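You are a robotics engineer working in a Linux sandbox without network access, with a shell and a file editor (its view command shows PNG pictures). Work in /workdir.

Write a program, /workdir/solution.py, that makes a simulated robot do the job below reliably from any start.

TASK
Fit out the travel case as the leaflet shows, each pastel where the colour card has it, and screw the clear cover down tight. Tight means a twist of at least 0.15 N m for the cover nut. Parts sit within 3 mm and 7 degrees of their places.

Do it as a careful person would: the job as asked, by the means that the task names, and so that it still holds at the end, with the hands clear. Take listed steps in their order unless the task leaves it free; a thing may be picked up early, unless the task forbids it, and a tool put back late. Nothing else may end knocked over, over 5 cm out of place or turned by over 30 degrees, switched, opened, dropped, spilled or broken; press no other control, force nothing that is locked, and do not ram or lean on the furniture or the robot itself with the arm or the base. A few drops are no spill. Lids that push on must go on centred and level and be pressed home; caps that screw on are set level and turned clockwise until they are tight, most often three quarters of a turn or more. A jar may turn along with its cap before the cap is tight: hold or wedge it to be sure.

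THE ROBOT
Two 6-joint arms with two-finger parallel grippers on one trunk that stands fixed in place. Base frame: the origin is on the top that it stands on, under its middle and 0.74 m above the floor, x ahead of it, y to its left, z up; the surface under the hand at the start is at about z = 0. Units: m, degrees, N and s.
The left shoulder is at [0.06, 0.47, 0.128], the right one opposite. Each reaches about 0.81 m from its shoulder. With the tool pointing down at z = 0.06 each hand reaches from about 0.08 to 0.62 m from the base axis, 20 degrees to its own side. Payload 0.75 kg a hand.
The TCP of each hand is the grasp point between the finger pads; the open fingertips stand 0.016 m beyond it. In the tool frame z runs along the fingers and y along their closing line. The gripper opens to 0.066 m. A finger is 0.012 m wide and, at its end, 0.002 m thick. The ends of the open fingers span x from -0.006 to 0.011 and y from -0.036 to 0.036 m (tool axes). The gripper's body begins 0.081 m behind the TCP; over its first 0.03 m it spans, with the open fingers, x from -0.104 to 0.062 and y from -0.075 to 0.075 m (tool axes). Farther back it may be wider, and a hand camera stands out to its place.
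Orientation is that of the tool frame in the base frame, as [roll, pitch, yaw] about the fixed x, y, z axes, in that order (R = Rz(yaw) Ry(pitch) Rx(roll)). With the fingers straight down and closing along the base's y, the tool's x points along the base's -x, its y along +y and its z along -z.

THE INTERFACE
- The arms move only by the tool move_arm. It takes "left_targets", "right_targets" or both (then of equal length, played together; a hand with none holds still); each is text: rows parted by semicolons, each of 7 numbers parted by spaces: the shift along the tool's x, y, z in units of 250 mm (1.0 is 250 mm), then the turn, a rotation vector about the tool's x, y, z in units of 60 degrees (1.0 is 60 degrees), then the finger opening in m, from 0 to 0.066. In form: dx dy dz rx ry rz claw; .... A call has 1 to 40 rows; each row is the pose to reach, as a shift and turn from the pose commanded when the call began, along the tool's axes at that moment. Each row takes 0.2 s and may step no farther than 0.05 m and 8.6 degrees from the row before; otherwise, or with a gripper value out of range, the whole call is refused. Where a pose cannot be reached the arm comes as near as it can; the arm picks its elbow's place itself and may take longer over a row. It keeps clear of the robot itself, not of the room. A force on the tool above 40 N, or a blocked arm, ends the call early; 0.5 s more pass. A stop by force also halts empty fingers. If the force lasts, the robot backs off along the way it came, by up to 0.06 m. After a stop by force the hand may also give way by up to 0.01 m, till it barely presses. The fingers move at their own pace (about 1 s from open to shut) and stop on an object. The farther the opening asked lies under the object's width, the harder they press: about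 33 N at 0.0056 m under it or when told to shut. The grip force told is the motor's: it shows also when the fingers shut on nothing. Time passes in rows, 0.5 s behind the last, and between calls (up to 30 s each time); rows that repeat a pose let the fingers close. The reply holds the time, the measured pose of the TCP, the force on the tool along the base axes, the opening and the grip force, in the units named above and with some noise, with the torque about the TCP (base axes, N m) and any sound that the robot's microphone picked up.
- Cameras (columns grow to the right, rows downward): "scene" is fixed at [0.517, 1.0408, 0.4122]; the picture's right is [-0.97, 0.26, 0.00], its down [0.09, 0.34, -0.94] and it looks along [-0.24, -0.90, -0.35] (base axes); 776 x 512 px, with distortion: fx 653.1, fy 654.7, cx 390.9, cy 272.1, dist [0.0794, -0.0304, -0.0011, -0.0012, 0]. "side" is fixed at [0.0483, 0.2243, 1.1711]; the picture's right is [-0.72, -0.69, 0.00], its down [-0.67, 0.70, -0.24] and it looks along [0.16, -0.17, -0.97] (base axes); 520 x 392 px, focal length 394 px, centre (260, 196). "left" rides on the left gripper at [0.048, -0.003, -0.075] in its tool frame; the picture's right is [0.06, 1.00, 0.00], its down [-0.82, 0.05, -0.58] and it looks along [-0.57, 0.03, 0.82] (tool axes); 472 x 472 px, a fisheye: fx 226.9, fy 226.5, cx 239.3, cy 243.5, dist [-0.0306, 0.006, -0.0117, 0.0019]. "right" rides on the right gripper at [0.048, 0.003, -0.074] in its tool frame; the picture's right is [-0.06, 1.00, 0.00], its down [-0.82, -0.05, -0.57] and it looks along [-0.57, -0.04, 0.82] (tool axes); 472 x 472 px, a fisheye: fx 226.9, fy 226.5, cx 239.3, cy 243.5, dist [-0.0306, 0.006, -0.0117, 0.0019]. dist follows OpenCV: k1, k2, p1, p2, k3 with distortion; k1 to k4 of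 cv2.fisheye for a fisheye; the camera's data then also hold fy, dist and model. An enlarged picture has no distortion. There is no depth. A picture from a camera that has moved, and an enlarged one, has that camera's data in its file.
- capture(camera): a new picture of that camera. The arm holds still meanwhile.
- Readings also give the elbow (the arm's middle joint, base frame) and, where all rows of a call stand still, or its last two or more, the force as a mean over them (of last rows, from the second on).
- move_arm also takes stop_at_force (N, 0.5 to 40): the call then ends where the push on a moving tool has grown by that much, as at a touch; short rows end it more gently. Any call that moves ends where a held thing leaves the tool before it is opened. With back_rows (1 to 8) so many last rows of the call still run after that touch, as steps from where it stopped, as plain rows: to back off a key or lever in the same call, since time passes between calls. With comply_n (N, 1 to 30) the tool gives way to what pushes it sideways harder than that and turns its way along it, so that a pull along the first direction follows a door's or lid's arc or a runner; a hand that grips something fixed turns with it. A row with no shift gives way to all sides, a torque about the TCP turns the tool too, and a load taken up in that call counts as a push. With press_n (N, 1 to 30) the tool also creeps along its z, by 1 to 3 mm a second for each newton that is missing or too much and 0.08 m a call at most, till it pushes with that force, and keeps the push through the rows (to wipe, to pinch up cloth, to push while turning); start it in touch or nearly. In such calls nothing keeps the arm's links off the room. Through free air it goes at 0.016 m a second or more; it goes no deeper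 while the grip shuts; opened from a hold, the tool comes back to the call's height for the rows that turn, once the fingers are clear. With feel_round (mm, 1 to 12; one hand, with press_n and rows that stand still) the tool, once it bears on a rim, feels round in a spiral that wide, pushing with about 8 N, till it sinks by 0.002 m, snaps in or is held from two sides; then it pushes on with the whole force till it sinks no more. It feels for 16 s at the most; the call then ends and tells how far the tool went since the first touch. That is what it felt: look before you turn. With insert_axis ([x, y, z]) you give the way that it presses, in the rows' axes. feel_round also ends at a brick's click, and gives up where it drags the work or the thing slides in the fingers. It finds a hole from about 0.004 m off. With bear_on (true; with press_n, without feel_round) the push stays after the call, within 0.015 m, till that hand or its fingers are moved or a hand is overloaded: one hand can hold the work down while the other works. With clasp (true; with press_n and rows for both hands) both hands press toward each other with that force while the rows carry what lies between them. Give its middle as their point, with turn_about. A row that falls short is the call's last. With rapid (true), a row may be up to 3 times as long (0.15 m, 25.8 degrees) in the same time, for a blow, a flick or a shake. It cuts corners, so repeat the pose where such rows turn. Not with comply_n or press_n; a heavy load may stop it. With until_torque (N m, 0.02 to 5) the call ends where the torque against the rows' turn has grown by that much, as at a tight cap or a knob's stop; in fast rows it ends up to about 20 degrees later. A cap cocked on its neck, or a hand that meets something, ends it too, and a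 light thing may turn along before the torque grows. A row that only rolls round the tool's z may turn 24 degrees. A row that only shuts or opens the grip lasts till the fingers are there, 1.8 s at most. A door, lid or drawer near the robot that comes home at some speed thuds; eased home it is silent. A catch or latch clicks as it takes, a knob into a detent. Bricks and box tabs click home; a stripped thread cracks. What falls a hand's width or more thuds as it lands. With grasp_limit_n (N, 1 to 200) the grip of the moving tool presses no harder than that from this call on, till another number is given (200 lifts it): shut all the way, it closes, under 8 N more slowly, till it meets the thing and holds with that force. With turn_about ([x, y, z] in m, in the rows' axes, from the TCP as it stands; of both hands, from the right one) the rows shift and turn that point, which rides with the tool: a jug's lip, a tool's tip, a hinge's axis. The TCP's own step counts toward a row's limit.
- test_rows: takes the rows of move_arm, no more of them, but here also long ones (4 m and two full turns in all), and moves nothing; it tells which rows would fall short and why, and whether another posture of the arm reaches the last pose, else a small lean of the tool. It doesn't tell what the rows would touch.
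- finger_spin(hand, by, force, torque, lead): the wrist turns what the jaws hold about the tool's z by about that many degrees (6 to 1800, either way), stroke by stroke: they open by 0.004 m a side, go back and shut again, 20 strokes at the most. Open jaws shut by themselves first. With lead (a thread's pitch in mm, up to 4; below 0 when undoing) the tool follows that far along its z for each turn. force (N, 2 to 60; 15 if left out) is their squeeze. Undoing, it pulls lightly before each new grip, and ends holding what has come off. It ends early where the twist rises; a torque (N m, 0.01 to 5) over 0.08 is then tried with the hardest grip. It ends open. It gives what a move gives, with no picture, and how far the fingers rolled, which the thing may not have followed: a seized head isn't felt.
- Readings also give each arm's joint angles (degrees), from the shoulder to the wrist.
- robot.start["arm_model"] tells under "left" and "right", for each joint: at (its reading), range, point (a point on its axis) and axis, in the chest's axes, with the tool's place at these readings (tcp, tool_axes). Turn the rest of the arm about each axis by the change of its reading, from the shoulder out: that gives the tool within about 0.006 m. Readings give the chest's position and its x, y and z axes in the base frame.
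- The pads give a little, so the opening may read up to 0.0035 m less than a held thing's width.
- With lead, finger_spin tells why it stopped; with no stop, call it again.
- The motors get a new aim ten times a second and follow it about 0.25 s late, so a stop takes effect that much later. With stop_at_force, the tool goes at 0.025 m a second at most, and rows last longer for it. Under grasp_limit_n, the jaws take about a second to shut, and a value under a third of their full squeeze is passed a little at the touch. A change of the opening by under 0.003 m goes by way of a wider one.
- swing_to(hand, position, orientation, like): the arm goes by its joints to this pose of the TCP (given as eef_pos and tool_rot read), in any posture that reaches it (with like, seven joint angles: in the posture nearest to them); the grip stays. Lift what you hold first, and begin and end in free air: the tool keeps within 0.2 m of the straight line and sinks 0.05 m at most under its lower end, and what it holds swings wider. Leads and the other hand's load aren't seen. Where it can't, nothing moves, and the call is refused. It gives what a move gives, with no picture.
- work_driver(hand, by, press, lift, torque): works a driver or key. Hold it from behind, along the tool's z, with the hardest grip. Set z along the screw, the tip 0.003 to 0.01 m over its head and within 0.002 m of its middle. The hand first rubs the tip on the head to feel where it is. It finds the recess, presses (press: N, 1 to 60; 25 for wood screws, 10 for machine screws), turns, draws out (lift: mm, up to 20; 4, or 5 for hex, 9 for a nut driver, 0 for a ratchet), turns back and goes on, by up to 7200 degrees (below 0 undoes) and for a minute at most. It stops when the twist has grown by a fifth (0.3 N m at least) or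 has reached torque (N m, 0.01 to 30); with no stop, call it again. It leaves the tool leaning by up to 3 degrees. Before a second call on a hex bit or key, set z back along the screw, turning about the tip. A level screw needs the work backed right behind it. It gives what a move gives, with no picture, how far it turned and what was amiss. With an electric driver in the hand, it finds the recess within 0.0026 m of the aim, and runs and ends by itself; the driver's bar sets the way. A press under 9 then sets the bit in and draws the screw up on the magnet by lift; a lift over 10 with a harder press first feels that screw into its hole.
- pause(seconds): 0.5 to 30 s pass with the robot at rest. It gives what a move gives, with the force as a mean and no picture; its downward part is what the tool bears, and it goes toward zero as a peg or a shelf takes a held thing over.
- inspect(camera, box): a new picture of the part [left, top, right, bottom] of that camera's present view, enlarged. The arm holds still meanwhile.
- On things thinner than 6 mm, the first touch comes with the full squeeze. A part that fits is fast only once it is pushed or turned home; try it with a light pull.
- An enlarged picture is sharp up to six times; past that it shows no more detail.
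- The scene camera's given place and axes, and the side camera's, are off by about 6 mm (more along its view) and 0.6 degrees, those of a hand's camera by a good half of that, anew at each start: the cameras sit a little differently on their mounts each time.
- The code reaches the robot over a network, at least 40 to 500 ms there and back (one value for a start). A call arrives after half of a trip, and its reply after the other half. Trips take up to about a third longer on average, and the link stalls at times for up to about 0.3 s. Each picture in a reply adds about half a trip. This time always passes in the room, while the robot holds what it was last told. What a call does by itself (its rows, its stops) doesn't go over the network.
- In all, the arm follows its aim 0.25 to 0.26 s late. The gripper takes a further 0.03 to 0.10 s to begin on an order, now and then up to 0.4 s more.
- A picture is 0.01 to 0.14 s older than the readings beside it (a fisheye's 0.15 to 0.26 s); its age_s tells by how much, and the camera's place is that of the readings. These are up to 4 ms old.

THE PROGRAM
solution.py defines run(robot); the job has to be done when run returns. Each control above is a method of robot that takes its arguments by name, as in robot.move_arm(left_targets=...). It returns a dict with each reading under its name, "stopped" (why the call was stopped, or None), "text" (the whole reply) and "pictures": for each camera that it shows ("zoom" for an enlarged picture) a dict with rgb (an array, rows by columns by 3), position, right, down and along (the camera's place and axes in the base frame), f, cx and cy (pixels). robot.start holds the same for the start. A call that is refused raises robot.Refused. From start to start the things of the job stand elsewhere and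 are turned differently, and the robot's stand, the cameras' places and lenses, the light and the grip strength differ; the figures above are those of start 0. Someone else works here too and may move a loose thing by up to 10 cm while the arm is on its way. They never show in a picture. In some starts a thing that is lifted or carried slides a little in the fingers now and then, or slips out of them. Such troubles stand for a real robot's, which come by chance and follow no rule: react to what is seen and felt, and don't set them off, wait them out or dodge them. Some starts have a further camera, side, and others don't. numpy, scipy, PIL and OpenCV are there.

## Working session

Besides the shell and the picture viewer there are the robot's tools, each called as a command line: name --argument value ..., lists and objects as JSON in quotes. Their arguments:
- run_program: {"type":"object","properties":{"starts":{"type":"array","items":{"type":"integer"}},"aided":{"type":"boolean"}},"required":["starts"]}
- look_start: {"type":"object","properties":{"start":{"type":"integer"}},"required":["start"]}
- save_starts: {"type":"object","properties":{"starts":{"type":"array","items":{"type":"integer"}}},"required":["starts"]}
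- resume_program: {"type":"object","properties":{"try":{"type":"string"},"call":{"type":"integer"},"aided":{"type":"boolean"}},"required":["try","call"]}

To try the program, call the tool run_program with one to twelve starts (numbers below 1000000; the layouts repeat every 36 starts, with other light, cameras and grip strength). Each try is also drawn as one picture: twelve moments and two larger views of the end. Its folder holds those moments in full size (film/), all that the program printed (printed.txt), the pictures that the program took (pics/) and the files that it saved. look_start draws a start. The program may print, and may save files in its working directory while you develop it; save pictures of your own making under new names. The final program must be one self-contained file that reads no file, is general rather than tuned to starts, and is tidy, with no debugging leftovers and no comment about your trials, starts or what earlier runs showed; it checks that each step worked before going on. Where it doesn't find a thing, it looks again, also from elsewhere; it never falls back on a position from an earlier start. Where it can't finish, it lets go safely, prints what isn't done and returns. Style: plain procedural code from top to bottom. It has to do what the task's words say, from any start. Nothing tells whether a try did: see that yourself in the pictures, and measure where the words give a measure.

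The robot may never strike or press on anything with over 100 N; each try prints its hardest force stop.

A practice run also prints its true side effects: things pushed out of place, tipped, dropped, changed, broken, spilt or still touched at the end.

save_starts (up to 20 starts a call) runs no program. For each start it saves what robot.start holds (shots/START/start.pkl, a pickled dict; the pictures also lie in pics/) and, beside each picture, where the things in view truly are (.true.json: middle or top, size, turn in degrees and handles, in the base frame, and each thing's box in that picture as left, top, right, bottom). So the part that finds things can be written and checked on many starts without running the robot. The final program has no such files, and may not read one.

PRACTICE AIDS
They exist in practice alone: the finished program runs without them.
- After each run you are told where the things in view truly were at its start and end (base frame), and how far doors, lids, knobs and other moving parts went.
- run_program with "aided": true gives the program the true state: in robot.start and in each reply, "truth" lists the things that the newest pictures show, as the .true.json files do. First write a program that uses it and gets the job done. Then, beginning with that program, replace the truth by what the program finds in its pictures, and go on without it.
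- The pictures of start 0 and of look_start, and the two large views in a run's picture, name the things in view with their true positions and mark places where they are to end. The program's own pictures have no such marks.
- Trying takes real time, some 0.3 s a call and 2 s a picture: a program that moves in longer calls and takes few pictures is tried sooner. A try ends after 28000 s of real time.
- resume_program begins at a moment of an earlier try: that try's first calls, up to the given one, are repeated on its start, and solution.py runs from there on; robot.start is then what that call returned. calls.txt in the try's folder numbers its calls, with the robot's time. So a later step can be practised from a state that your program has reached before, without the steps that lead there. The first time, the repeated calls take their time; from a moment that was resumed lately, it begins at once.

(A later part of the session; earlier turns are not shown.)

```bash
cd /workdir; ls; wc -l src/*; cat build.sh; cat exp.py; cat dev.py
```

```text
CO.pkl
DV.pkl
FI.pkl
PV.pkl
TR.pkl
TV.pkl
V3.pkl
W.pkl
WW.pkl
build.sh
dev.py
devlib.py
e1.py
ed.py
exp.py
exp2.py
exphead.py
fing.py
keys.py
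kin.py
lib.py
mont.py
mounts.pkl
old
pics
plot.py
runs
sd.sh
sf.py
shots
solution.py
src
start0
sum.sh
t1.py
t10.py
t11.py
t12.py
t13.py
t14.py
t15.py
t16.py
t2.py
t3.py
t4.py
t5.py
t6.py
t7.py
t8.py
tr.py
v
vis0.py
   28 src/00_head.py
   61 src/10_geometry.py
   51 src/20_arm.py
  162 src/30_motion.py
  140 src/40_vision.py
  116 src/50_shapes.py
   93 src/55_calibration.py
  228 src/60_find.py
  157 src/70_plan.py
   71 src/75_survey.py
  196 src/80_handle.py
  105 src/90_job.py
 1408 total
#!/bin/bash
# build.sh dev [exp.py] | final
cd /workdir
join(){ for f in "$@"; do cat $f; echo; echo; done; }
if [ "$1" = final ]; then join src/*.py | grep -v '#D$' | python3 -c "import sys;print(sys.stdin.read().rstrip())" > solution.py
else (join src/*.py $2; cat dev.py) > solution.py; fi
python3 -c "import ast;ast.parse(open('/workdir/solution.py').read())" && wc -l solution.py
_lp=list_places
SUB=(15,16,17)
def list_places():
    P=_lp();return [P[i] for i in SUB]
_ts0=take_stock
def take_stock(world,views):
    td=world['to do'];world['to do']=[p for p in _lp() if p['name'] not in world['fitted']];_ts0(world,views);world['to do']=td


import pickle, time, traceback
LOG=[];TXT=[];FITS=[];KEEP={}
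np.set_printoptions(precision=2,suppress=True,linewidth=200)
U=np.array([1e3]*3+[180/np.pi]*3)
def dbg(*a): TXT.append('%d '%(len(LOG)-1)+' '.join(str(x) for x in a))
def dbg_fit(name,views,shape,fit,expected):
    dbg('fit#%d'%len(FITS),name,fit['count'],round(fit['share'],2),untwist(inv(expected)@fit['pose'])*U)
    v=views[-1]
    FITS.append((name,{k:x for k,x in v.items() if k in('rgb','f','fy','cx','cy','dist','model','camera','tool')},np.packbits(v['free']>0),apply(fit['pose'],shape(eye_in(v,fit['pose']))[:,:3]).astype(np.float32),fit['pose'],expected))
class Spy:
    def __init__(s,r): s.r=r;s.start=r.start;s.Refused=r.Refused;LOG.append(('start',{},r.start))
    def __getattr__(s,n):
        def f(**k):
            try: x=getattr(s.r,n)(**k)
            except s.Refused as e: LOG.append((n,k,str(e)));dbg('REFUSED',n,e);raise
            LOG.append((n,k,x))
            if x.get('stopped'): dbg('STOPPED',x['stopped'])
            for a in x:
                if 'sound' in a or 'hear' in a: dbg('SOUND',a,x[a])
            return x
        return f
_run=run
_ts=take_stock
def slim(v): return {**{k:x for k,x in v.items() if k not in('image','free','field','arm')},'hand':v['arm']['name']}
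def take_stock(world,views):
    import copy
    KEEP.setdefault('stock',[]).append((copy.deepcopy({**world,'arms':[{**a,'robot':None} for a in world['arms']]}),[slim(v) for v in views]));_ts(world,views)
def run(robot):
    t=time.time()
    try: _run(Spy(robot))
    except Exception: dbg(traceback.format_exc());raise
    finally:
        dbg('real time',round(time.time()-t),'cpu',round(time.process_time()))
        pickle.dump(LOG,open('log.pkl','wb'));pickle.dump((FITS,KEEP),open('fits.pkl','wb'));open('dbg.txt','w').write('\n'.join(TXT)+'\n')
```

```bash
cd /workdir; cat src/00_head.py src/10_geometry.py src/20_arm.py src/30_motion.py
```

```text
"""Fit out the travel case: three dividers, twelve pastels, the clear cover and its two nuts.

The hand cameras find everything by fitting the edges of known shapes. Each arm is calibrated against the case, and
each part is lined up with its place in a picture that shows both. Lengths are in m, poses are 4 x 4 matrices.
"""
import itertools

import cv2
import numpy as np
from numpy.linalg import inv, norm
from scipy import ndimage
from scipy.optimize import least_squares, linear_sum_assignment, minimize
from scipy.spatial.transform import Rotation

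MM = 0.001
DEG = np.pi / 180


class Trouble(Exception):
    """A step did not work as planned."""


class Dropped(Trouble):
    """What a hand held is gone."""


class Stuck(Exception):
    """Trying again would not help."""
# ---------------------------------------------------------------- geometry

def shift(x=0.0, y=0.0, z=0.0):
    pose = np.eye(4)
    pose[:3, 3] = x, y, z
    return pose


def turn(axis, angle):
    """A turn about the x, y or z axis, in radians."""
    i, j = {"x": (1, 2), "y": (2, 0), "z": (0, 1)}[axis]
    pose = np.eye(4)
    pose[i, i] = pose[j, j] = np.cos(angle)
    pose[j, i] = np.sin(angle)
    pose[i, j] = -pose[j, i]
    return pose


def flat(x, y, z=0.0, yaw=0.0):
    return shift(x, y, z) @ turn("z", yaw)


def down(x, y, z, yaw=0.0, lean=0.0):
    """A tool pose with the fingers down. The camera looks toward yaw, and lean tips the fingers that way too."""
    return flat(x, y, z, yaw) @ turn("y", np.pi - lean)


def twist(six):
    pose = shift(*six[:3])
    pose[:3, :3] = cv2.Rodrigues(np.array(six[3:6], float))[0]
    return pose


def untwist(pose):
    return np.r_[pose[:3, 3], Rotation.from_matrix(pose[:3, :3]).as_rotvec()]


def apply(pose, points):
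    return np.asarray(points) @ pose[:3, :3].T + pose[:3, 3]


def yaw_of(pose):
    return np.arctan2(pose[1, 0], pose[0, 0])


def level(pose, z):
    return flat(pose[0, 3], pose[1, 3], z, yaw_of(pose))


def wrap(angle, period=2 * np.pi):
    return (angle + period / 2) % period - period / 2


def apart(a, b):
    """The level distance between two poses."""
    return norm(a[:2, 3] - b[:2, 3])


def spread(millimetres, degrees):
    """How uncertain a pose is along and about its three axes."""
    return np.r_[np.ones(3) * millimetres * MM, np.ones(3) * degrees * DEG]
# ---------------------------------------------------------------- the arm as a model
# Joints, in radians: waist, shoulder (from upright), elbow, forearm roll, wrist pitch, tool roll.

UPPER_ARM, FOREARM, HAND = 0.3059, 0.3, 0.19975


def tool_pose(arm, q):
    return (shift(*arm["shoulder"]) @ turn("z", q[0]) @ turn("y", q[1]) @ shift(z=UPPER_ARM) @ turn("y", q[2])
            @ shift(z=FOREARM) @ turn("z", q[3]) @ turn("y", q[4]) @ turn("z", q[5]) @ shift(z=HAND))


def joints(arm, pose):
    x, y, z = pose[:3, 3] - HAND * pose[:3, 2] - arm["shoulder"]
    elbow = np.arccos(np.clip((x * x + y * y + z * z - UPPER_ARM ** 2 - FOREARM ** 2) / (2 * UPPER_ARM * FOREARM), -1, 1))
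    waist = np.arctan2(y, x)
    shoulder = np.arctan2(np.hypot(x, y), z) - np.arctan2(FOREARM * np.sin(elbow), UPPER_ARM + FOREARM * np.cos(elbow))
    wrist = turn("y", -shoulder - elbow) @ turn("z", -waist) @ pose
    return np.array([waist, shoulder, elbow, np.arctan2(wrist[1, 2], wrist[0, 2]),
                     np.arccos(np.clip(wrist[2, 2], -1, 1)), np.arctan2(wrist[2, 1], -wrist[2, 0])])


def loads(q):
    """The weight on each joint, as a share of that with the arm stretched out."""
    upper, fore, hand = np.sin([q[1], q[1] + q[2], q[1] + q[2] + q[4]])
    return np.array([0, 0.55 * upper + 0.38 * fore + 0.07 * hand, 0.85 * fore + 0.15 * hand, 0, hand, 0])


def true_pose(arm, reading):
    """Where the tool really is when the motors read this pose."""
    q = joints(arm, reading)
    errors = arm["errors"]
    return shift(*errors[12:15]) @ tool_pose(arm, q + errors[:6] + errors[6:12] * loads(q))


def reading_for(arm, pose):
    """What the motors read when the tool really is at this pose."""
    errors = arm["errors"]
    q = joints(arm, shift(*-errors[12:15]) @ pose) - errors[:6]
    return tool_pose(arm, q - errors[6:12] * loads(q))


def camera_mount(arm):
    return twist(arm["errors"][15:]) @ arm["mount"]


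def new_arm(name, robot=None):
    """Its errors are six joint offsets, six bends under load, the shift of its base and six of the camera's mount."""
    side = 1 if name == "left" else -1
    return {"name": name, "side": side, "shoulder": np.array([0.06, 0.47 * side, 0.128]), "errors": np.zeros(21),
            "mount": flat(48 * MM, -3 * MM * side, -74.7 * MM, (90 - 3.43 * side) * DEG) @ turn("x", -35.1 * DEG),
            "sightings": [], "slack": np.zeros(6), "robot": robot, "opening": OPEN, "load": None, "in step": False}
# ---------------------------------------------------------------- moving

OPEN = 0.066
SAG = np.array([0, 1.65, 0.65, 0, 0, 0]) * DEG
STICTION = np.array([0.27, 0.55, 0.38, 0.05, 0.07, 0.27]) * DEG
TRAVEL_HEIGHT = 0.088


def note(arm, reply):
    name = arm["name"]
    arm["reading"] = shift(*reply[name + "_eef_pos"])
    arm["reading"][:3, :3] = Rotation.from_euler("xyz", reply[name + "_tool_rot"], degrees=True).as_matrix()
    arm["width"] = reply[name + "_grip_width"]
    arm["push"] = reply.get(name + "_mean force", reply[name + "_force"])[2]
    arm["twist"] = reply[name + "_torque"][2]
    return reply


def tool_of(arm):
    return true_pose(arm, arm["reading"])


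def slack_after(arm, command):
    """How far each joint trails through its stiction, once this command has followed the present one."""
    return np.clip(arm["slack"] + joints(arm, command) - joints(arm, arm["command"]), -STICTION, STICTION)


def send(arm, commands, **options):
    """Play commanded poses, and raise Trouble where the robot stops early or falls short."""
    for first in range(0, len(commands), 40):
        part = commands[first:first + 40]
        rows = [[*untwist(inv(arm["command"]) @ pose) / spread(250, 60), arm["opening"]] for pose in part]
        targets = {arm["name"] + "_targets": ";".join(" ".join(f"{value:.6f}" for value in row) for row in rows)}
        reply = note(arm, arm["robot"].move_arm(**targets, **options))
        for pose in part:
            arm["slack"], arm["command"] = slack_after(arm, pose), pose
        failure = reply["stopped"] or "the arm can't reach there" * ("out of reach" in reply["text"])
        if failure:
            lose_step(arm)
        if arm["load"] and (arm["width"] < arm["load"]["grip"]["width"] / 2 or "left the tool" in failure):
            raise Dropped(f"the {arm['load']['kind']} slipped out of the fingers")
        if failure:
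            raise Trouble(failure)


def command_for(arm, q, slack):
    """The command that holds the joints at these readings."""
    return tool_pose(arm, q - SAG * loads(q) + slack)


def lose_step(arm):
    """Once the robot has moved by itself, its command is known only roughly till the next swing."""
    arm["slack"], arm["in step"] = np.zeros(6), False
    arm["command"] = command_for(arm, joints(arm, arm["reading"]), 0)


def swing(arm, pose):
    """Give the arm an absolute command, which the rows that follow build on."""
    command = command_for(arm, joints(arm, reading_for(arm, pose)), arm["slack"])
    angles = Rotation.from_matrix(command[:3, :3]).as_euler("xyz", degrees=True)
    reply = note(arm, arm["robot"].swing_to(hand=arm["name"], position=command[:3, 3].tolist(), orientation=angles.tolist()))
    arm["command"], arm["in step"] = command, not reply["stopped"]


def paced(path, step, degrees=7.0):
    """Poses along a path, a function on 0 to 1, that lie at most a step apart."""
    for count in itertools.count(1):
        poses = [path(k / count) for k in range(count + 1)]
        moves = (untwist(inv(a) @ b) for a, b in zip(poses, poses[1:]))
        if all(norm(move[:3]) <= step and norm(move[3:]) <= degrees * DEG for move in moves):
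            return poses[1:]


def straight(start, end, step, degrees=7.0):
    move = untwist(inv(start) @ end)
    return paced(lambda share: start @ twist(move * share), step, degrees)


def by_joints(arm, start, end, step):
    first, last = joints(arm, start), joints(arm, end)
    return paced(lambda share: tool_pose(arm, first + (last - first) * share), step)


def follow(arm, way):
    """Move the tool through these poses, with commands that allow for the sag and the stiction of each joint."""
    q, slack, commands = joints(arm, arm["reading"]), arm["slack"], [arm["command"]]
    unexplained = joints(arm, arm["command"]) - joints(arm, command_for(arm, q, slack))
    for pose in way:
        before, q = q, joints(arm, reading_for(arm, pose))
        slack = np.clip(slack + 8 * (q - before), -STICTION, STICTION)
        unexplained *= np.exp(-2 * norm(q - before))
        commands += straight(commands[-1], command_for(arm, q, slack + unexplained), 0.045, 8.3)
    send(arm, commands[1:] + commands[-1:] * 2)
    dbg("follow", len(way), (tool_of(arm) - way[-1])[:3, 3] / MM, untwist(inv(way[-1]) @ tool_of(arm))[3:] / DEG, unexplained / DEG)  #D


def glide(arm, pose):
    follow(arm, straight(tool_of(arm), pose, 0.01))


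def raised(pose, height=TRAVEL_HEIGHT):
    return shift(z=max(height - pose[2, 3], 0)) @ pose


def rise(arm):
    """Lift the tool straight up, and bring the arm in step there if that is needed."""
    if tool_of(arm)[2, 3] < TRAVEL_HEIGHT - 4 * MM:
        glide(arm, raised(tool_of(arm)))
    if not arm["in step"]:
        swing(arm, shift(z=10 * MM) @ tool_of(arm))


def nudge(arm, move, yaw=0.0):
    """Shift and turn the tool by a little, with a command that first takes up the stiction of each joint."""
    command = arm["command"]
    offset = joints(arm, arm["reading"]) - joints(arm, command) + arm["slack"]
    for _ in range(60):
        reached = tool_pose(arm, joints(arm, command) + offset - slack_after(arm, command))
        command = shift(*0.4 * (move - (reached - arm["reading"])[:3, 3])) @ command
        if yaw:
            command = command @ turn("z", -0.4 * (yaw - yaw_of(reached @ inv(arm["reading"]))))
    send(arm, straight(arm["command"], command, 4 * MM) + [command] * 2)


def set_fingers(arm, opening, squeeze=200):
    arm["opening"] = opening
    send(arm, [arm["command"]] * 4, grasp_limit_n=squeeze)


def roll(arm, by, degrees, sink=0.0, **options):
    """Roll the wrist, so many degrees a row, while the tool sinks. Clockwise is positive."""
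    commands = paced(lambda share: arm["command"] @ flat(0, 0, sink * share, by * share), 1, degrees)
    send(arm, commands + commands[-1:], **options)


def lower(arm, held, goal, entry, play, length=0.0):
    """Lower what the tool holds (a pose in its frame) to the goal in short steps, steering all the way, till it is there
    or bears on something. For the last stretch, the entry, it has only so much play. Gives the height that is left."""
    free_push, wiggles = None, 0
    for _ in range(50):
        part = tool_of(arm) @ held
        off, yaw = (goal - part)[:3, 3], yaw_of(goal @ inv(part))
        above_entry = -off[2] - entry
        dbg("  lower", off / MM, round(yaw / DEG, 2), arm["push"], round(above_entry / MM, 1))  #D
        if free_push is None or above_entry > 1.5 * MM:
            free_push = np.clip(arm["push"], 1.5, 6)
        if off[2] > -0.15 * play:
            break
        if arm["push"] > free_push + 2.5:
            if off[2] > -2 * MM or norm(off[:2]) < 0.3 * MM or wiggles == 2 or arm["push"] > 14:
                break
            wiggles += 1
            nudge(arm, np.r_[off[:2], 0])
            continue
        drop = min(max(1.5 * MM, play, 0.4 * above_entry), 0.5 * MM - off[2])
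        if -0.5 * MM < above_entry < 2.5 * MM and np.hypot(norm(off[:2]), yaw * length / 2) > 0.7 * play:
            drop = 0.5 * MM
        elif above_entry < -2 * MM:
            drop = min(4 * MM, max(1.2 * MM, -0.6 * off[2]))
        gain = 0.8 if norm(off[:2]) > 1.2 * MM else 0.55
        nudge(arm, np.r_[gain * off[:2], -drop], 0.7 * yaw if abs(yaw) > 0.25 * DEG and above_entry > 0 else 0)
    return -off[2]
```

```bash
cd /workdir; cat src/40_vision.py src/50_shapes.py src/55_calibration.py
```

```text
# ---------------------------------------------------------------- fitting known shapes to pictures
# A view is a picture with its lens, its camera pose and, as "free", each pixel's distance from what hides the scene.
# Edges are rows of a point and its direction. Boxes are rows of x, x, y, y, z, z and a number for the material.

def project(view, points):
    """The pixels of points in the base frame."""
    x, y, z = np.moveaxis(apply(inv(view["camera"]), points), -1, 0)
    if view.get("model") == "fisheye":
        radius = np.hypot(x, y) + 1e-12
        angle = np.minimum(np.arctan2(radius, z), 1.45)
        scale = angle * np.polyval([*view["dist"][::-1], 1], angle ** 2) / radius
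    else:
        scale = 1 / np.maximum(z, 1e-3)
    return np.stack([view["f"] * x * scale + view["cx"], view.get("fy", view["f"]) * y * scale + view["cy"]], -1) - 0.5


def sample(image, pixels, method=cv2.INTER_LINEAR):
    grid = np.float32(pixels).reshape(len(pixels), -1, 2)
    return cv2.remap(image, grid, None, method).reshape(pixels.shape[:-1] + image.shape[2:])


def masked(view, bodies):
    """The view without what lies behind these convex bodies, each given by points on its edges."""
    free = np.uint8(view["free"] > 0)
    for points in bodies:
        pixels = project(view, points)
        cv2.fillConvexPoly(free, cv2.convexHull(np.int32(np.clip(pixels, -2e4, 2e4).round())), 0)
    return {**view, "free": cv2.distanceTransform(free, cv2.DIST_L2, 3)}


def line_edges(start, end, count):
    along = np.subtract(end, start)
    points = start + along * ((np.arange(count) + 0.5) / count)[:, None]
    return np.c_[points, np.tile(along / norm(along), (count, 1))]


def ring_edges(radius, z, count):
    angle = np.arange(count) * 2 * np.pi / count
    return np.c_[radius * np.cos(angle), radius * np.sin(angle), z + 0 * angle, -np.sin(angle), np.cos(angle), 0 * angle]


def box_edges(boxes, step):
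    """The ridges of a body built of boxes, and the seams between its materials, lifted just off the surface."""
    low, high, material = boxes[:, 0:6:2], boxes[:, 1:6:2], boxes[:, 6]
    found = []
    for box, axis, first, second in itertools.product(boxes[material > 0], range(3), (0, 1), (0, 1)):
        start, end = (box[np.roll([side, first, second], axis) + [0, 2, 4]] for side in (0, 1))
        edges = line_edges(start, end, max(1, round(norm(end - start) / step)))
        around = np.roll([[0, 1, 1], [0, 1, -1], [0, -1, -1], [0, -1, 1]], axis, 1) * 1e-6
        probes = edges[:, None, None, :3] + around[:, None]
        inside = ((probes > low) & (probes < high)).all(3)
        solid = inside.any(2)
        kinds = np.ma.array(material[inside.argmax(2)], mask=~solid)
        keep = (solid.sum(1) == 1) | (solid.sum(1) < 4) & np.ma.filled(kinds.min(1) != kinds.max(1), False)
        edges[:, :3] += ~solid @ around
        found.append(edges[keep])
    return np.concatenate(found)


def unhidden(edges, boxes, eye, pose=np.eye(4)):
    """The edges that no box hides from the eye. The pose is that of their frame in the boxes' frame."""
    points = apply(pose, edges[:, None, :3])
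    ray = apply(pose, eye) - points + 1e-12
    near, far = (boxes[:, 0:6:2] - points) / ray, (boxes[:, 1:6:2] - points) / ray
    enter, leave = np.minimum(near, far).max(2), np.maximum(near, far).min(2)
    return edges[~((enter < leave) & (leave > 0) & (enter < 1)).any(1)]


def eye_in(view, pose):
    return (inv(pose) @ view["camera"])[:3, 3]


def edge_profiles(view, edges, pose, reach):
    """For each edge point in sight, the colour gradient across the edge at every half pixel within reach, and
    how far the edge moves across itself as the pose changes."""
    pixels = project(view, apply(pose, edges[:, :3]))
    seen = sample(view["free"], pixels) > 2.5 if len(edges) else np.zeros(0, bool)
    if seen.sum() < 6:
        return np.zeros((0, 4 * reach + 1, 3)), np.zeros((0, 6))
    points, along, pixels = edges[seen, :3], edges[seen, 3:], pixels[seen]
    moved = (project(view, apply(pose, points[:, None] + 1e-5 * np.eye(3))) - pixels[:, None]) / 1e-5
    tangent = np.einsum("nk,nkj->nj", along, moved)
    tangent /= norm(tangent, axis=1)[:, None] + 1e-9
    normal = tangent[:, ::-1] * [-1, 1]
    by_shift = np.einsum("nkj,nj->nk", moved, normal)
    across = pixels[:, None] + normal[:, None] * np.arange(-reach - 0.5, reach + 0.6, 0.5)[:, None]
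    colours = sum(sample(view["image"], across + side * tangent[:, None], cv2.INTER_CUBIC) for side in (-1.2, 0, 1.2)) / 3
    gradient = (colours[:, 2:] - colours[:, :-2]) * (sample(view["free"], across)[:, 1:-1, None] > 1.5)
    return gradient, np.c_[by_shift, np.cross(points, by_shift)]


def search_pose(views, shape, pose, doubt, reach):
    """The pose, within about the doubt, that lays most edges of the shape on edges of the pictures."""
    profiles = [edge_profiles(view, shape(eye_in(view, pose)), pose, reach) for view in views]
    gradient, jacobian = (np.concatenate(part) for part in zip(*profiles))
    if not len(gradient):
        return pose
    skip = len(gradient) // 500 + 1
    strength, jacobian = norm(gradient[::skip], axis=2), jacobian[::skip] * doubt * 2
    strength = np.sqrt(strength + 4)
    strength -= strength.mean(1)[:, None]
    random = np.random.default_rng(0)
    stiffness = jacobian.T @ jacobian / len(jacobian)
    best = np.zeros((1, 6))
    for width in np.geomspace(1.5 * reach, 1, 6):
        scatter = inv(np.eye(6) + stiffness / width ** 2 * 3)
        tries = np.r_[best, best[random.integers(len(best), size=1200)] + random.multivariate_normal(np.zeros(6), scatter, 1200)]
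        smooth = np.pad(ndimage.gaussian_filter1d(strength, width / 3, axis=1, mode="constant"), ((0, 0), (1, 1)))
        index = np.clip(np.rint(tries @ jacobian.T).astype(int) + 2 * reach + 1, 0, 4 * reach + 2)
        score = smooth[np.arange(len(smooth)), index].mean(1) - 0.01 * (tries ** 2).sum(1)
        best = tries[np.argsort(-score)[:40]]
    return pose @ twist(best[0] * doubt)


def fit_pose(views, shape, expected, doubt, searches=(), reaches=(3, 2, 2)):
    """Fit a shape, a function from the eye's place to the edges seen from there. Gives the pose, its covariance, the
    number of edge points in sight and the share of them that the pictures confirm."""
    pose = expected
    for reach in searches:
        pose = search_pose(views, shape, pose, doubt, reach)
    shapes = [shape(eye_in(view, pose)) for view in views]
    for reach in reaches:
        profiles = [edge_profiles(view, edges, pose, reach) for view, edges in zip(views, shapes)]
        gradient, jacobian = (np.concatenate(part) for part in zip(*profiles))
        strength = norm(gradient, axis=2)
        before, here, after = strength[:, :-2], strength[:, 1:-1], strength[:, 2:]
        places = np.arange(-reach + 0.5, reach, 0.5)
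        peaks = here * (here > before) * (here >= after)
        pick = np.arange(len(peaks)), (peaks * np.exp(-(places / reach) ** 2)).argmax(1)
        offset = (places + 0.25 * (before - after) / np.minimum(before - 2 * here + after, -1e-6))[pick]
        trust = np.clip((peaks[pick] - 1.5) / 8, 0, 1)
        offset = np.where(trust > 0, offset, reach)
        strayed, step = untwist(inv(expected) @ pose), np.zeros(6)
        for _ in range(6):
            weight = trust / (1 + ((offset - jacobian @ step) / (reach / 4)) ** 2)
            covariance = inv(jacobian.T @ (jacobian * weight[:, None]) + np.diag(doubt ** -2))
            step = covariance @ (jacobian.T @ (weight * offset) - strayed / doubt ** 2)
        pose = pose @ twist(step)
    confirmed = (abs(offset - jacobian @ step) < 0.7) * np.minimum(4 * trust, 1)
    return {"pose": pose, "covariance": covariance, "count": len(offset), "share": confirmed.sum() / max(len(offset), 1)}
# ---------------------------------------------------------------- the shapes of the things, each about its foot's middle

BAY_Y = np.array([99.15, 33.05, -33.05, -99.15]) * MM
ROW_X = np.array([-34, 0, 34]) * MM
SLOT_Y = np.array([66.15, 0, -66.15]) * MM
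STUD_Y = np.array([138.5, -138.5]) * MM
SLOT_FLOOR, POCKET_FLOOR, FOAM_TOP, CASE_TOP, STUD_TOP = np.array([7, 10, 16, 30, 47]) * MM

TRAY_FLOOR, RACK_FLOOR = 4 * MM, 4 * MM
SIZE = {kind: np.array(size) * MM for kind, size in {
    "pastel": (44.4, 16.4, 16.6), "divider": (126, 5, 22), "nut": (22.8, 22.8, 14.5), "knob": (23, 23, 22),
    "cover": (295, 137, 3), "tray": (212, 248, 12), "rack": (70, 88, 12)}.items()}


def boxes_mm(*rows):
    return np.array([[*sorted(row[0:2]), *sorted(row[2:4]), *row[4:]] for row in rows], float) * np.r_[[MM] * 6, 1]


def build_case():
    table, wood, foam, cradle = range(4)
    rows = [(-999, 999, -999, 999, -10, 0, table), (-68.5, 68.5, -147.5, 147.5, 0, 7, wood),
            (69.8, 81.6, -148.8, 148.8, 0, 10, cradle)]
    walls = (129.5, 69.25, 63.05, 3.1, -3.1, -63.05, -69.25, -129.5)
    ribs = (-59.5, -43.7, -24.3, -9.7, 9.7, 24.3, 43.7, 59.5)
    for side in (1, -1):
        rows += [(-68.5, 68.5, 129.5 * side, 147.5 * side, 7, 30, wood), (63.6 * side, 68.5 * side, -129.5, 129.5, 7, 30, wood),
                 (-81.6, 81.6, 148.8 * side, 160.8 * side, 0, 10, cradle), (-81.6, -69.8, 119 * side, 148.8 * side, 0, 10, cradle)]
        rows += [(59.5 * side, 63.6 * side, *walls[k:k + 2], 7, 30, wood) for k in (0, 2, 4, 6)]
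    for y, left, right in zip(BAY_Y / MM, walls[::2], walls[1::2]):
        rows += [(-59.5, 59.5, left, y + 23.7, 7, 16, foam), (-59.5, 59.5, y - 23.7, right, 7, 16, foam),
                 (-59.5, 59.5, y - 23.7, y + 23.7, 7, 10, foam)]
        rows += [(*ribs[k:k + 2], y - 23.7, y + 23.7, 10, 16, foam) for k in (0, 2, 4, 6)]
    return boxes_mm(*rows)


CASE_BOXES = build_case()
CASE_EDGES = box_edges(CASE_BOXES, 4 * MM)
CASE_FITTINGS = boxes_mm((-105, -68.6, -62, 62, 0, 22, 0), (-3, 3, 135.5, 141.5, 30.1, 47, 0), (-3, 3, -141.5, -135.5, 30.1, 47, 0))
TRAY_BOXES = boxes_mm((-103.5, 103.5, -121.5, 121.5, 0, 4, 1), *[
    row for side in (1, -1) for row in ((103.5 * side, 106 * side, -124, 124, 0, 12, 1), (-103.5, 103.5, 121.5 * side, 124 * side, 0, 12, 1))])
ROBOT_BOXES = boxes_mm((-55, 55, -55, 55, 0, 80, 1), (-200, 30, -30, 30, 0, 900, 1),
                       *[(-150, 160, y - 100, y + 100, 0, 12, 1) for y in (470, -470)],
                       *[(-150, 60 + x, y - width, y + width, 33, 170, 1) for y in (470, -470) for x, width in ring_edges(114, 0, 24)[1:6, :2]])
HAND_BODIES = [box_edges(boxes_mm(box), 25 * MM)[:, :3] for box in (
    (-35, 35, -76, 76, -130, -78, 1), (-118, -35, -28, 28, -135, -80, 1), (35, 66, -25, 25, -120, -62, 1), (-35, 35, -35, 35, -235, -130, 1))]


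def finger_points(opening, side, *points):
    return (np.array(points) * MM + [0, opening / 2, 0]) * [1, side, 1]


def finger_edges(opening):
    """The outline of both fingers as the hand camera sees it, in the tool's frame."""
    lines = (((9.37, 0.23, 14.6), (15.4, 13.4, -15.4), 30), ((8, 0, 15.8), (0, 0, 15.8), 8),
             ((-1.75, 0.08, 14.6), (-16.8, 4.26, -27.4), 40))
    return np.concatenate([line_edges(*finger_points(opening, side, start, end), count)[1:]
                           for side in (1, -1) for start, end, count in lines])


def finger_bodies(opening):
    """Convex pieces that cover the fingers in the hand camera's picture, in the tool's frame."""
    pieces = (((9.4, 0, 16), (-2, 0, 16), (-29, 6, -63), (17, 16, -21), (-29, 40, -63)),
              ((18, 9, -26), (18, 120, -26), (-30, 120, -90), (-30, 6, -90)))
    return [finger_points(opening, side, *piece) for side in (1, -1) for piece in pieces]


def hand_bodies(opening):
    """Convex pieces of the hand and its wedge-shaped fingers, as points on their outside in the tool's frame."""
    wedge = [(3.8 + edge * min(5.6 + 0.4 * back, 28), outer * (1.3 + 0.46 * back), 16 - back)
             for back in (0, 3, 7, 13, 22, 36, 60) for edge in (-1, -0.3, 0.3, 1) for outer in (0, 1)]
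    return HAND_BODIES + [finger_points(opening, side, *wedge) for side in (1, -1)]


def case_shape(world):
    """The case's edges, less those behind the parts that are already in it."""
    boxes = np.concatenate([CASE_BOXES, CASE_FITTINGS, *world["fitted"].values()])
    return lambda eye: unhidden(CASE_EDGES, boxes, eye)


def solid(kind):
    length, width, height = SIZE[kind] / MM
    return boxes_mm((-length / 2, length / 2, -width / 2, width / 2, 0, height, 1))


def points_on(kind, pose):
    """Points along the edges of the box around a thing."""
    return apply(pose, box_edges(solid(kind), SIZE[kind][0] / 14)[:, :3])


def block_shape(kind, step):
    edges = box_edges(solid(kind), step)
    return lambda eye: unhidden(edges, solid(kind), eye)


def nut_shape(eye):
    radius, foot, top = SIZE["nut"][0] / 2, 4.5 * MM, SIZE["nut"][2]
    low = ring_edges(radius, foot, 40)
    parts = [ring_edges(radius, top, 40), ring_edges(3.3 * MM, top, 14), low[low[:, :2] @ eye[:2] > radius ** 2]]
    if norm(eye[:2]) > 2 * radius:
        for angle in np.arctan2(eye[1], eye[0]) + np.arccos(radius / norm(eye[:2])) * np.array([1, -1]):
            parts.append(line_edges(*apply(turn("z", angle), [[radius, 0, foot], [radius, 0, top]]), 4))
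    return np.concatenate(parts)


def knob_shape(eye):
    """The clear cover hardly shows, but its twelve-sided knob tells its whole pose."""
    low, high = (ring_edges(SIZE["knob"][0] / 2, z, 12)[:, :3] for z in (9 * MM, SIZE["knob"][2]))
    middles = (low + np.roll(low, 1, 0))[:, :2] / 2
    facing = ((eye[:2] - middles) * middles).sum(1) > 0
    lines = [(high[k - 1], high[k]) for k in range(12)] + [(low[k - 1], low[k]) for k in range(12) if facing[k]]
    lines += [(low[k - 1], high[k - 1]) for k in range(12) if facing[k] != facing[k - 1]]
    return np.concatenate([line_edges(*line, 6) for line in lines])


SHAPE = {"pastel": block_shape("pastel", 2.5 * MM), "divider": block_shape("divider", 2 * MM), "cover": knob_shape, "nut": nut_shape}
MARK = {"pastel": "pastel", "divider": "divider", "cover": "knob", "nut": "nut"}
# ---------------------------------------------------------------- views and calibration

def posed(view):
    """The view with its camera placed by the arm's present calibration, and with the fingers masked."""
    arm = view["arm"]
    tool = true_pose(arm, view["reading"])
    view = {**view, "tool": tool, "camera": tool @ camera_mount(arm) @ view["aim"], "free": view["field"]}
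    return masked(view, [apply(tool, body) for body in finger_bodies(view["opening"])])


def new_view(arm, picture, aim=np.eye(4)):
    rgb = np.ascontiguousarray(picture["rgb"])
    rows, columns = np.indices(rgb.shape[:2])
    field = np.pad(np.ones_like(rows)[1:-1, 1:-1], 1) > 0
    if picture.get("model") == "fisheye":
        field &= (np.hypot(columns - picture["cx"], rows - picture["cy"]) < 1.04 * picture["f"]) & (rows < 0.87 * len(rgb))
    return posed({**picture, "rgb": rgb, "image": cv2.GaussianBlur(np.float32(rgb), (0, 0), 0.6), "field": field,
                  "arm": arm, "reading": arm["reading"], "opening": arm["width"], "aim": aim})


def look(arm):
    return new_view(arm, arm["robot"].capture(camera=arm["name"])["pictures"][arm["name"]])


def look_closely(view, point, radius):
    """An enlarged view of what lies within the radius of a point, while the arm still stands as for the view."""
    arm, size = view["arm"], len(view["rgb"])
    half = int(np.clip(view["f"] * radius / norm(point - view["camera"][:3, 3]), 30, 150))
    x, y = (int(value) for value in np.clip(project(view, point), half, size - 1 - half))
    picture = arm["robot"].inspect(camera=arm["name"], box=[x - half, y - half, x + half, y + half])["pictures"]["zoom"]
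    wide, narrow = (Rotation.from_matrix(np.c_[shot["right"], shot["down"], shot["along"]]) for shot in (view, picture))
    return new_view(arm, picture, twist([0, 0, 0, *(wide.inv() * narrow).as_rotvec()]))


def from_above(view, xs, ys, z):
    """The picture laid out on a level grid (rows along x, columns along y), and where it shows the grid."""
    points = np.stack(np.broadcast_arrays(xs[:, None], ys[None], z), -1)
    pixels = project(view, points)
    return sample(view["image"], pixels), sample(view["free"], pixels) > 2


def calibrate_mount(arm, views):
    """Find where the camera sits on the hand, from the outline of the open fingers."""
    view = {**views[0], "image": np.mean([view["image"] for view in views], 0), "camera": arm["mount"], "free": views[0]["field"]}
    fit = fit_pose([masked(view, [])], lambda eye: finger_edges(view["opening"]), np.eye(4), spread(4, 0.4), (30, 8))
    arm["mount"] = inv(fit["pose"]) @ arm["mount"]


def rough_case(view):
    """How well, and at which pose, the view shows something as dark and as large as the case."""
    step = 5 * MM
    xs, ys = np.arange(0, 0.75, step), np.arange(-0.5, 0.6, step)
    image, seen = from_above(view, xs, ys, 20 * MM)
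    blue, seen = image[..., 2], np.float32(seen)
    dark = np.float32(np.clip(5 - 9 * blue / np.percentile(blue[seen > 0], 60), -1, 1)) * seen
    grid = np.stack(np.meshgrid(*[np.arange(-40, 41) * step] * 2, [0], indexing="ij"), -1)[:, :, 0]
    found = []
    for yaw in np.arange(-30, 31, 3) * DEG:
        outside = (abs(apply(turn("z", -yaw), grid)) - [0.074, 0.153, 1]).max(2)
        template = np.float32((outside < 0.025) * np.where(outside < 0, 1, -1.5))
        score = cv2.filter2D(dark, -1, template, borderType=cv2.BORDER_CONSTANT) / abs(template).sum()
        i, j = np.unravel_index(score.argmax(), score.shape)
        found.append((score[i, j], flat(xs[i], ys[j], 0, yaw)))
    return max(found, key=lambda entry: entry[0])


def sight_case(world, view, expected, doubt, searches):
    """The pose at which the view shows the case, or None. A sighting is kept for the calibration."""
    fit = fit_pose([view], case_shape(world), expected, doubt, searches)
    dbg_fit("case", [view], case_shape(world), fit, expected)  #D
    if fit["count"] < 250 or fit["share"] < 0.68:
        return None
    weight = np.linalg.cholesky(inv(16 * fit["covariance"] + np.diag(spread(0.3, 0.06) ** 2))).T
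    view["arm"]["sightings"].append((view["reading"], inv(view["camera"] @ inv(view["aim"])) @ fit["pose"], weight))
    return fit["pose"]


def calibrate(world):
    """Fit the errors of both arms and the pose of the case to all sightings."""
    arms = world["arms"]
    usual = np.r_[np.array([0.7, 0.7, 0.7, 1.5, 1.5, 3, 0, 0.4, 0.6, 0, 0.5, 0]) * DEG, spread(0.7, 0)[:3], spread([0.25, 0.15, 0.4], 0.25)]

    def misfit(values):
        world["case"] = flat(values[0], values[1], 0, values[2])
        parts = [values[3:]]
        for arm, errors in zip(arms, values[3:].reshape(2, -1)):
            arm["errors"] = errors * usual
            parts += [weight @ untwist(inv(world["case"]) @ true_pose(arm, reading) @ camera_mount(arm) @ seen)
                      for reading, seen, weight in arm["sightings"]]
        return np.concatenate(parts)

    first = np.r_[world["case"][:2, 3], yaw_of(world["case"]), np.ravel([arm["errors"] / (usual + 1e-12) for arm in arms])]
    misfit(least_squares(misfit, first, loss="soft_l1", f_scale=2, x_scale="jac", max_nfev=30, ftol=1e-4).x)
```

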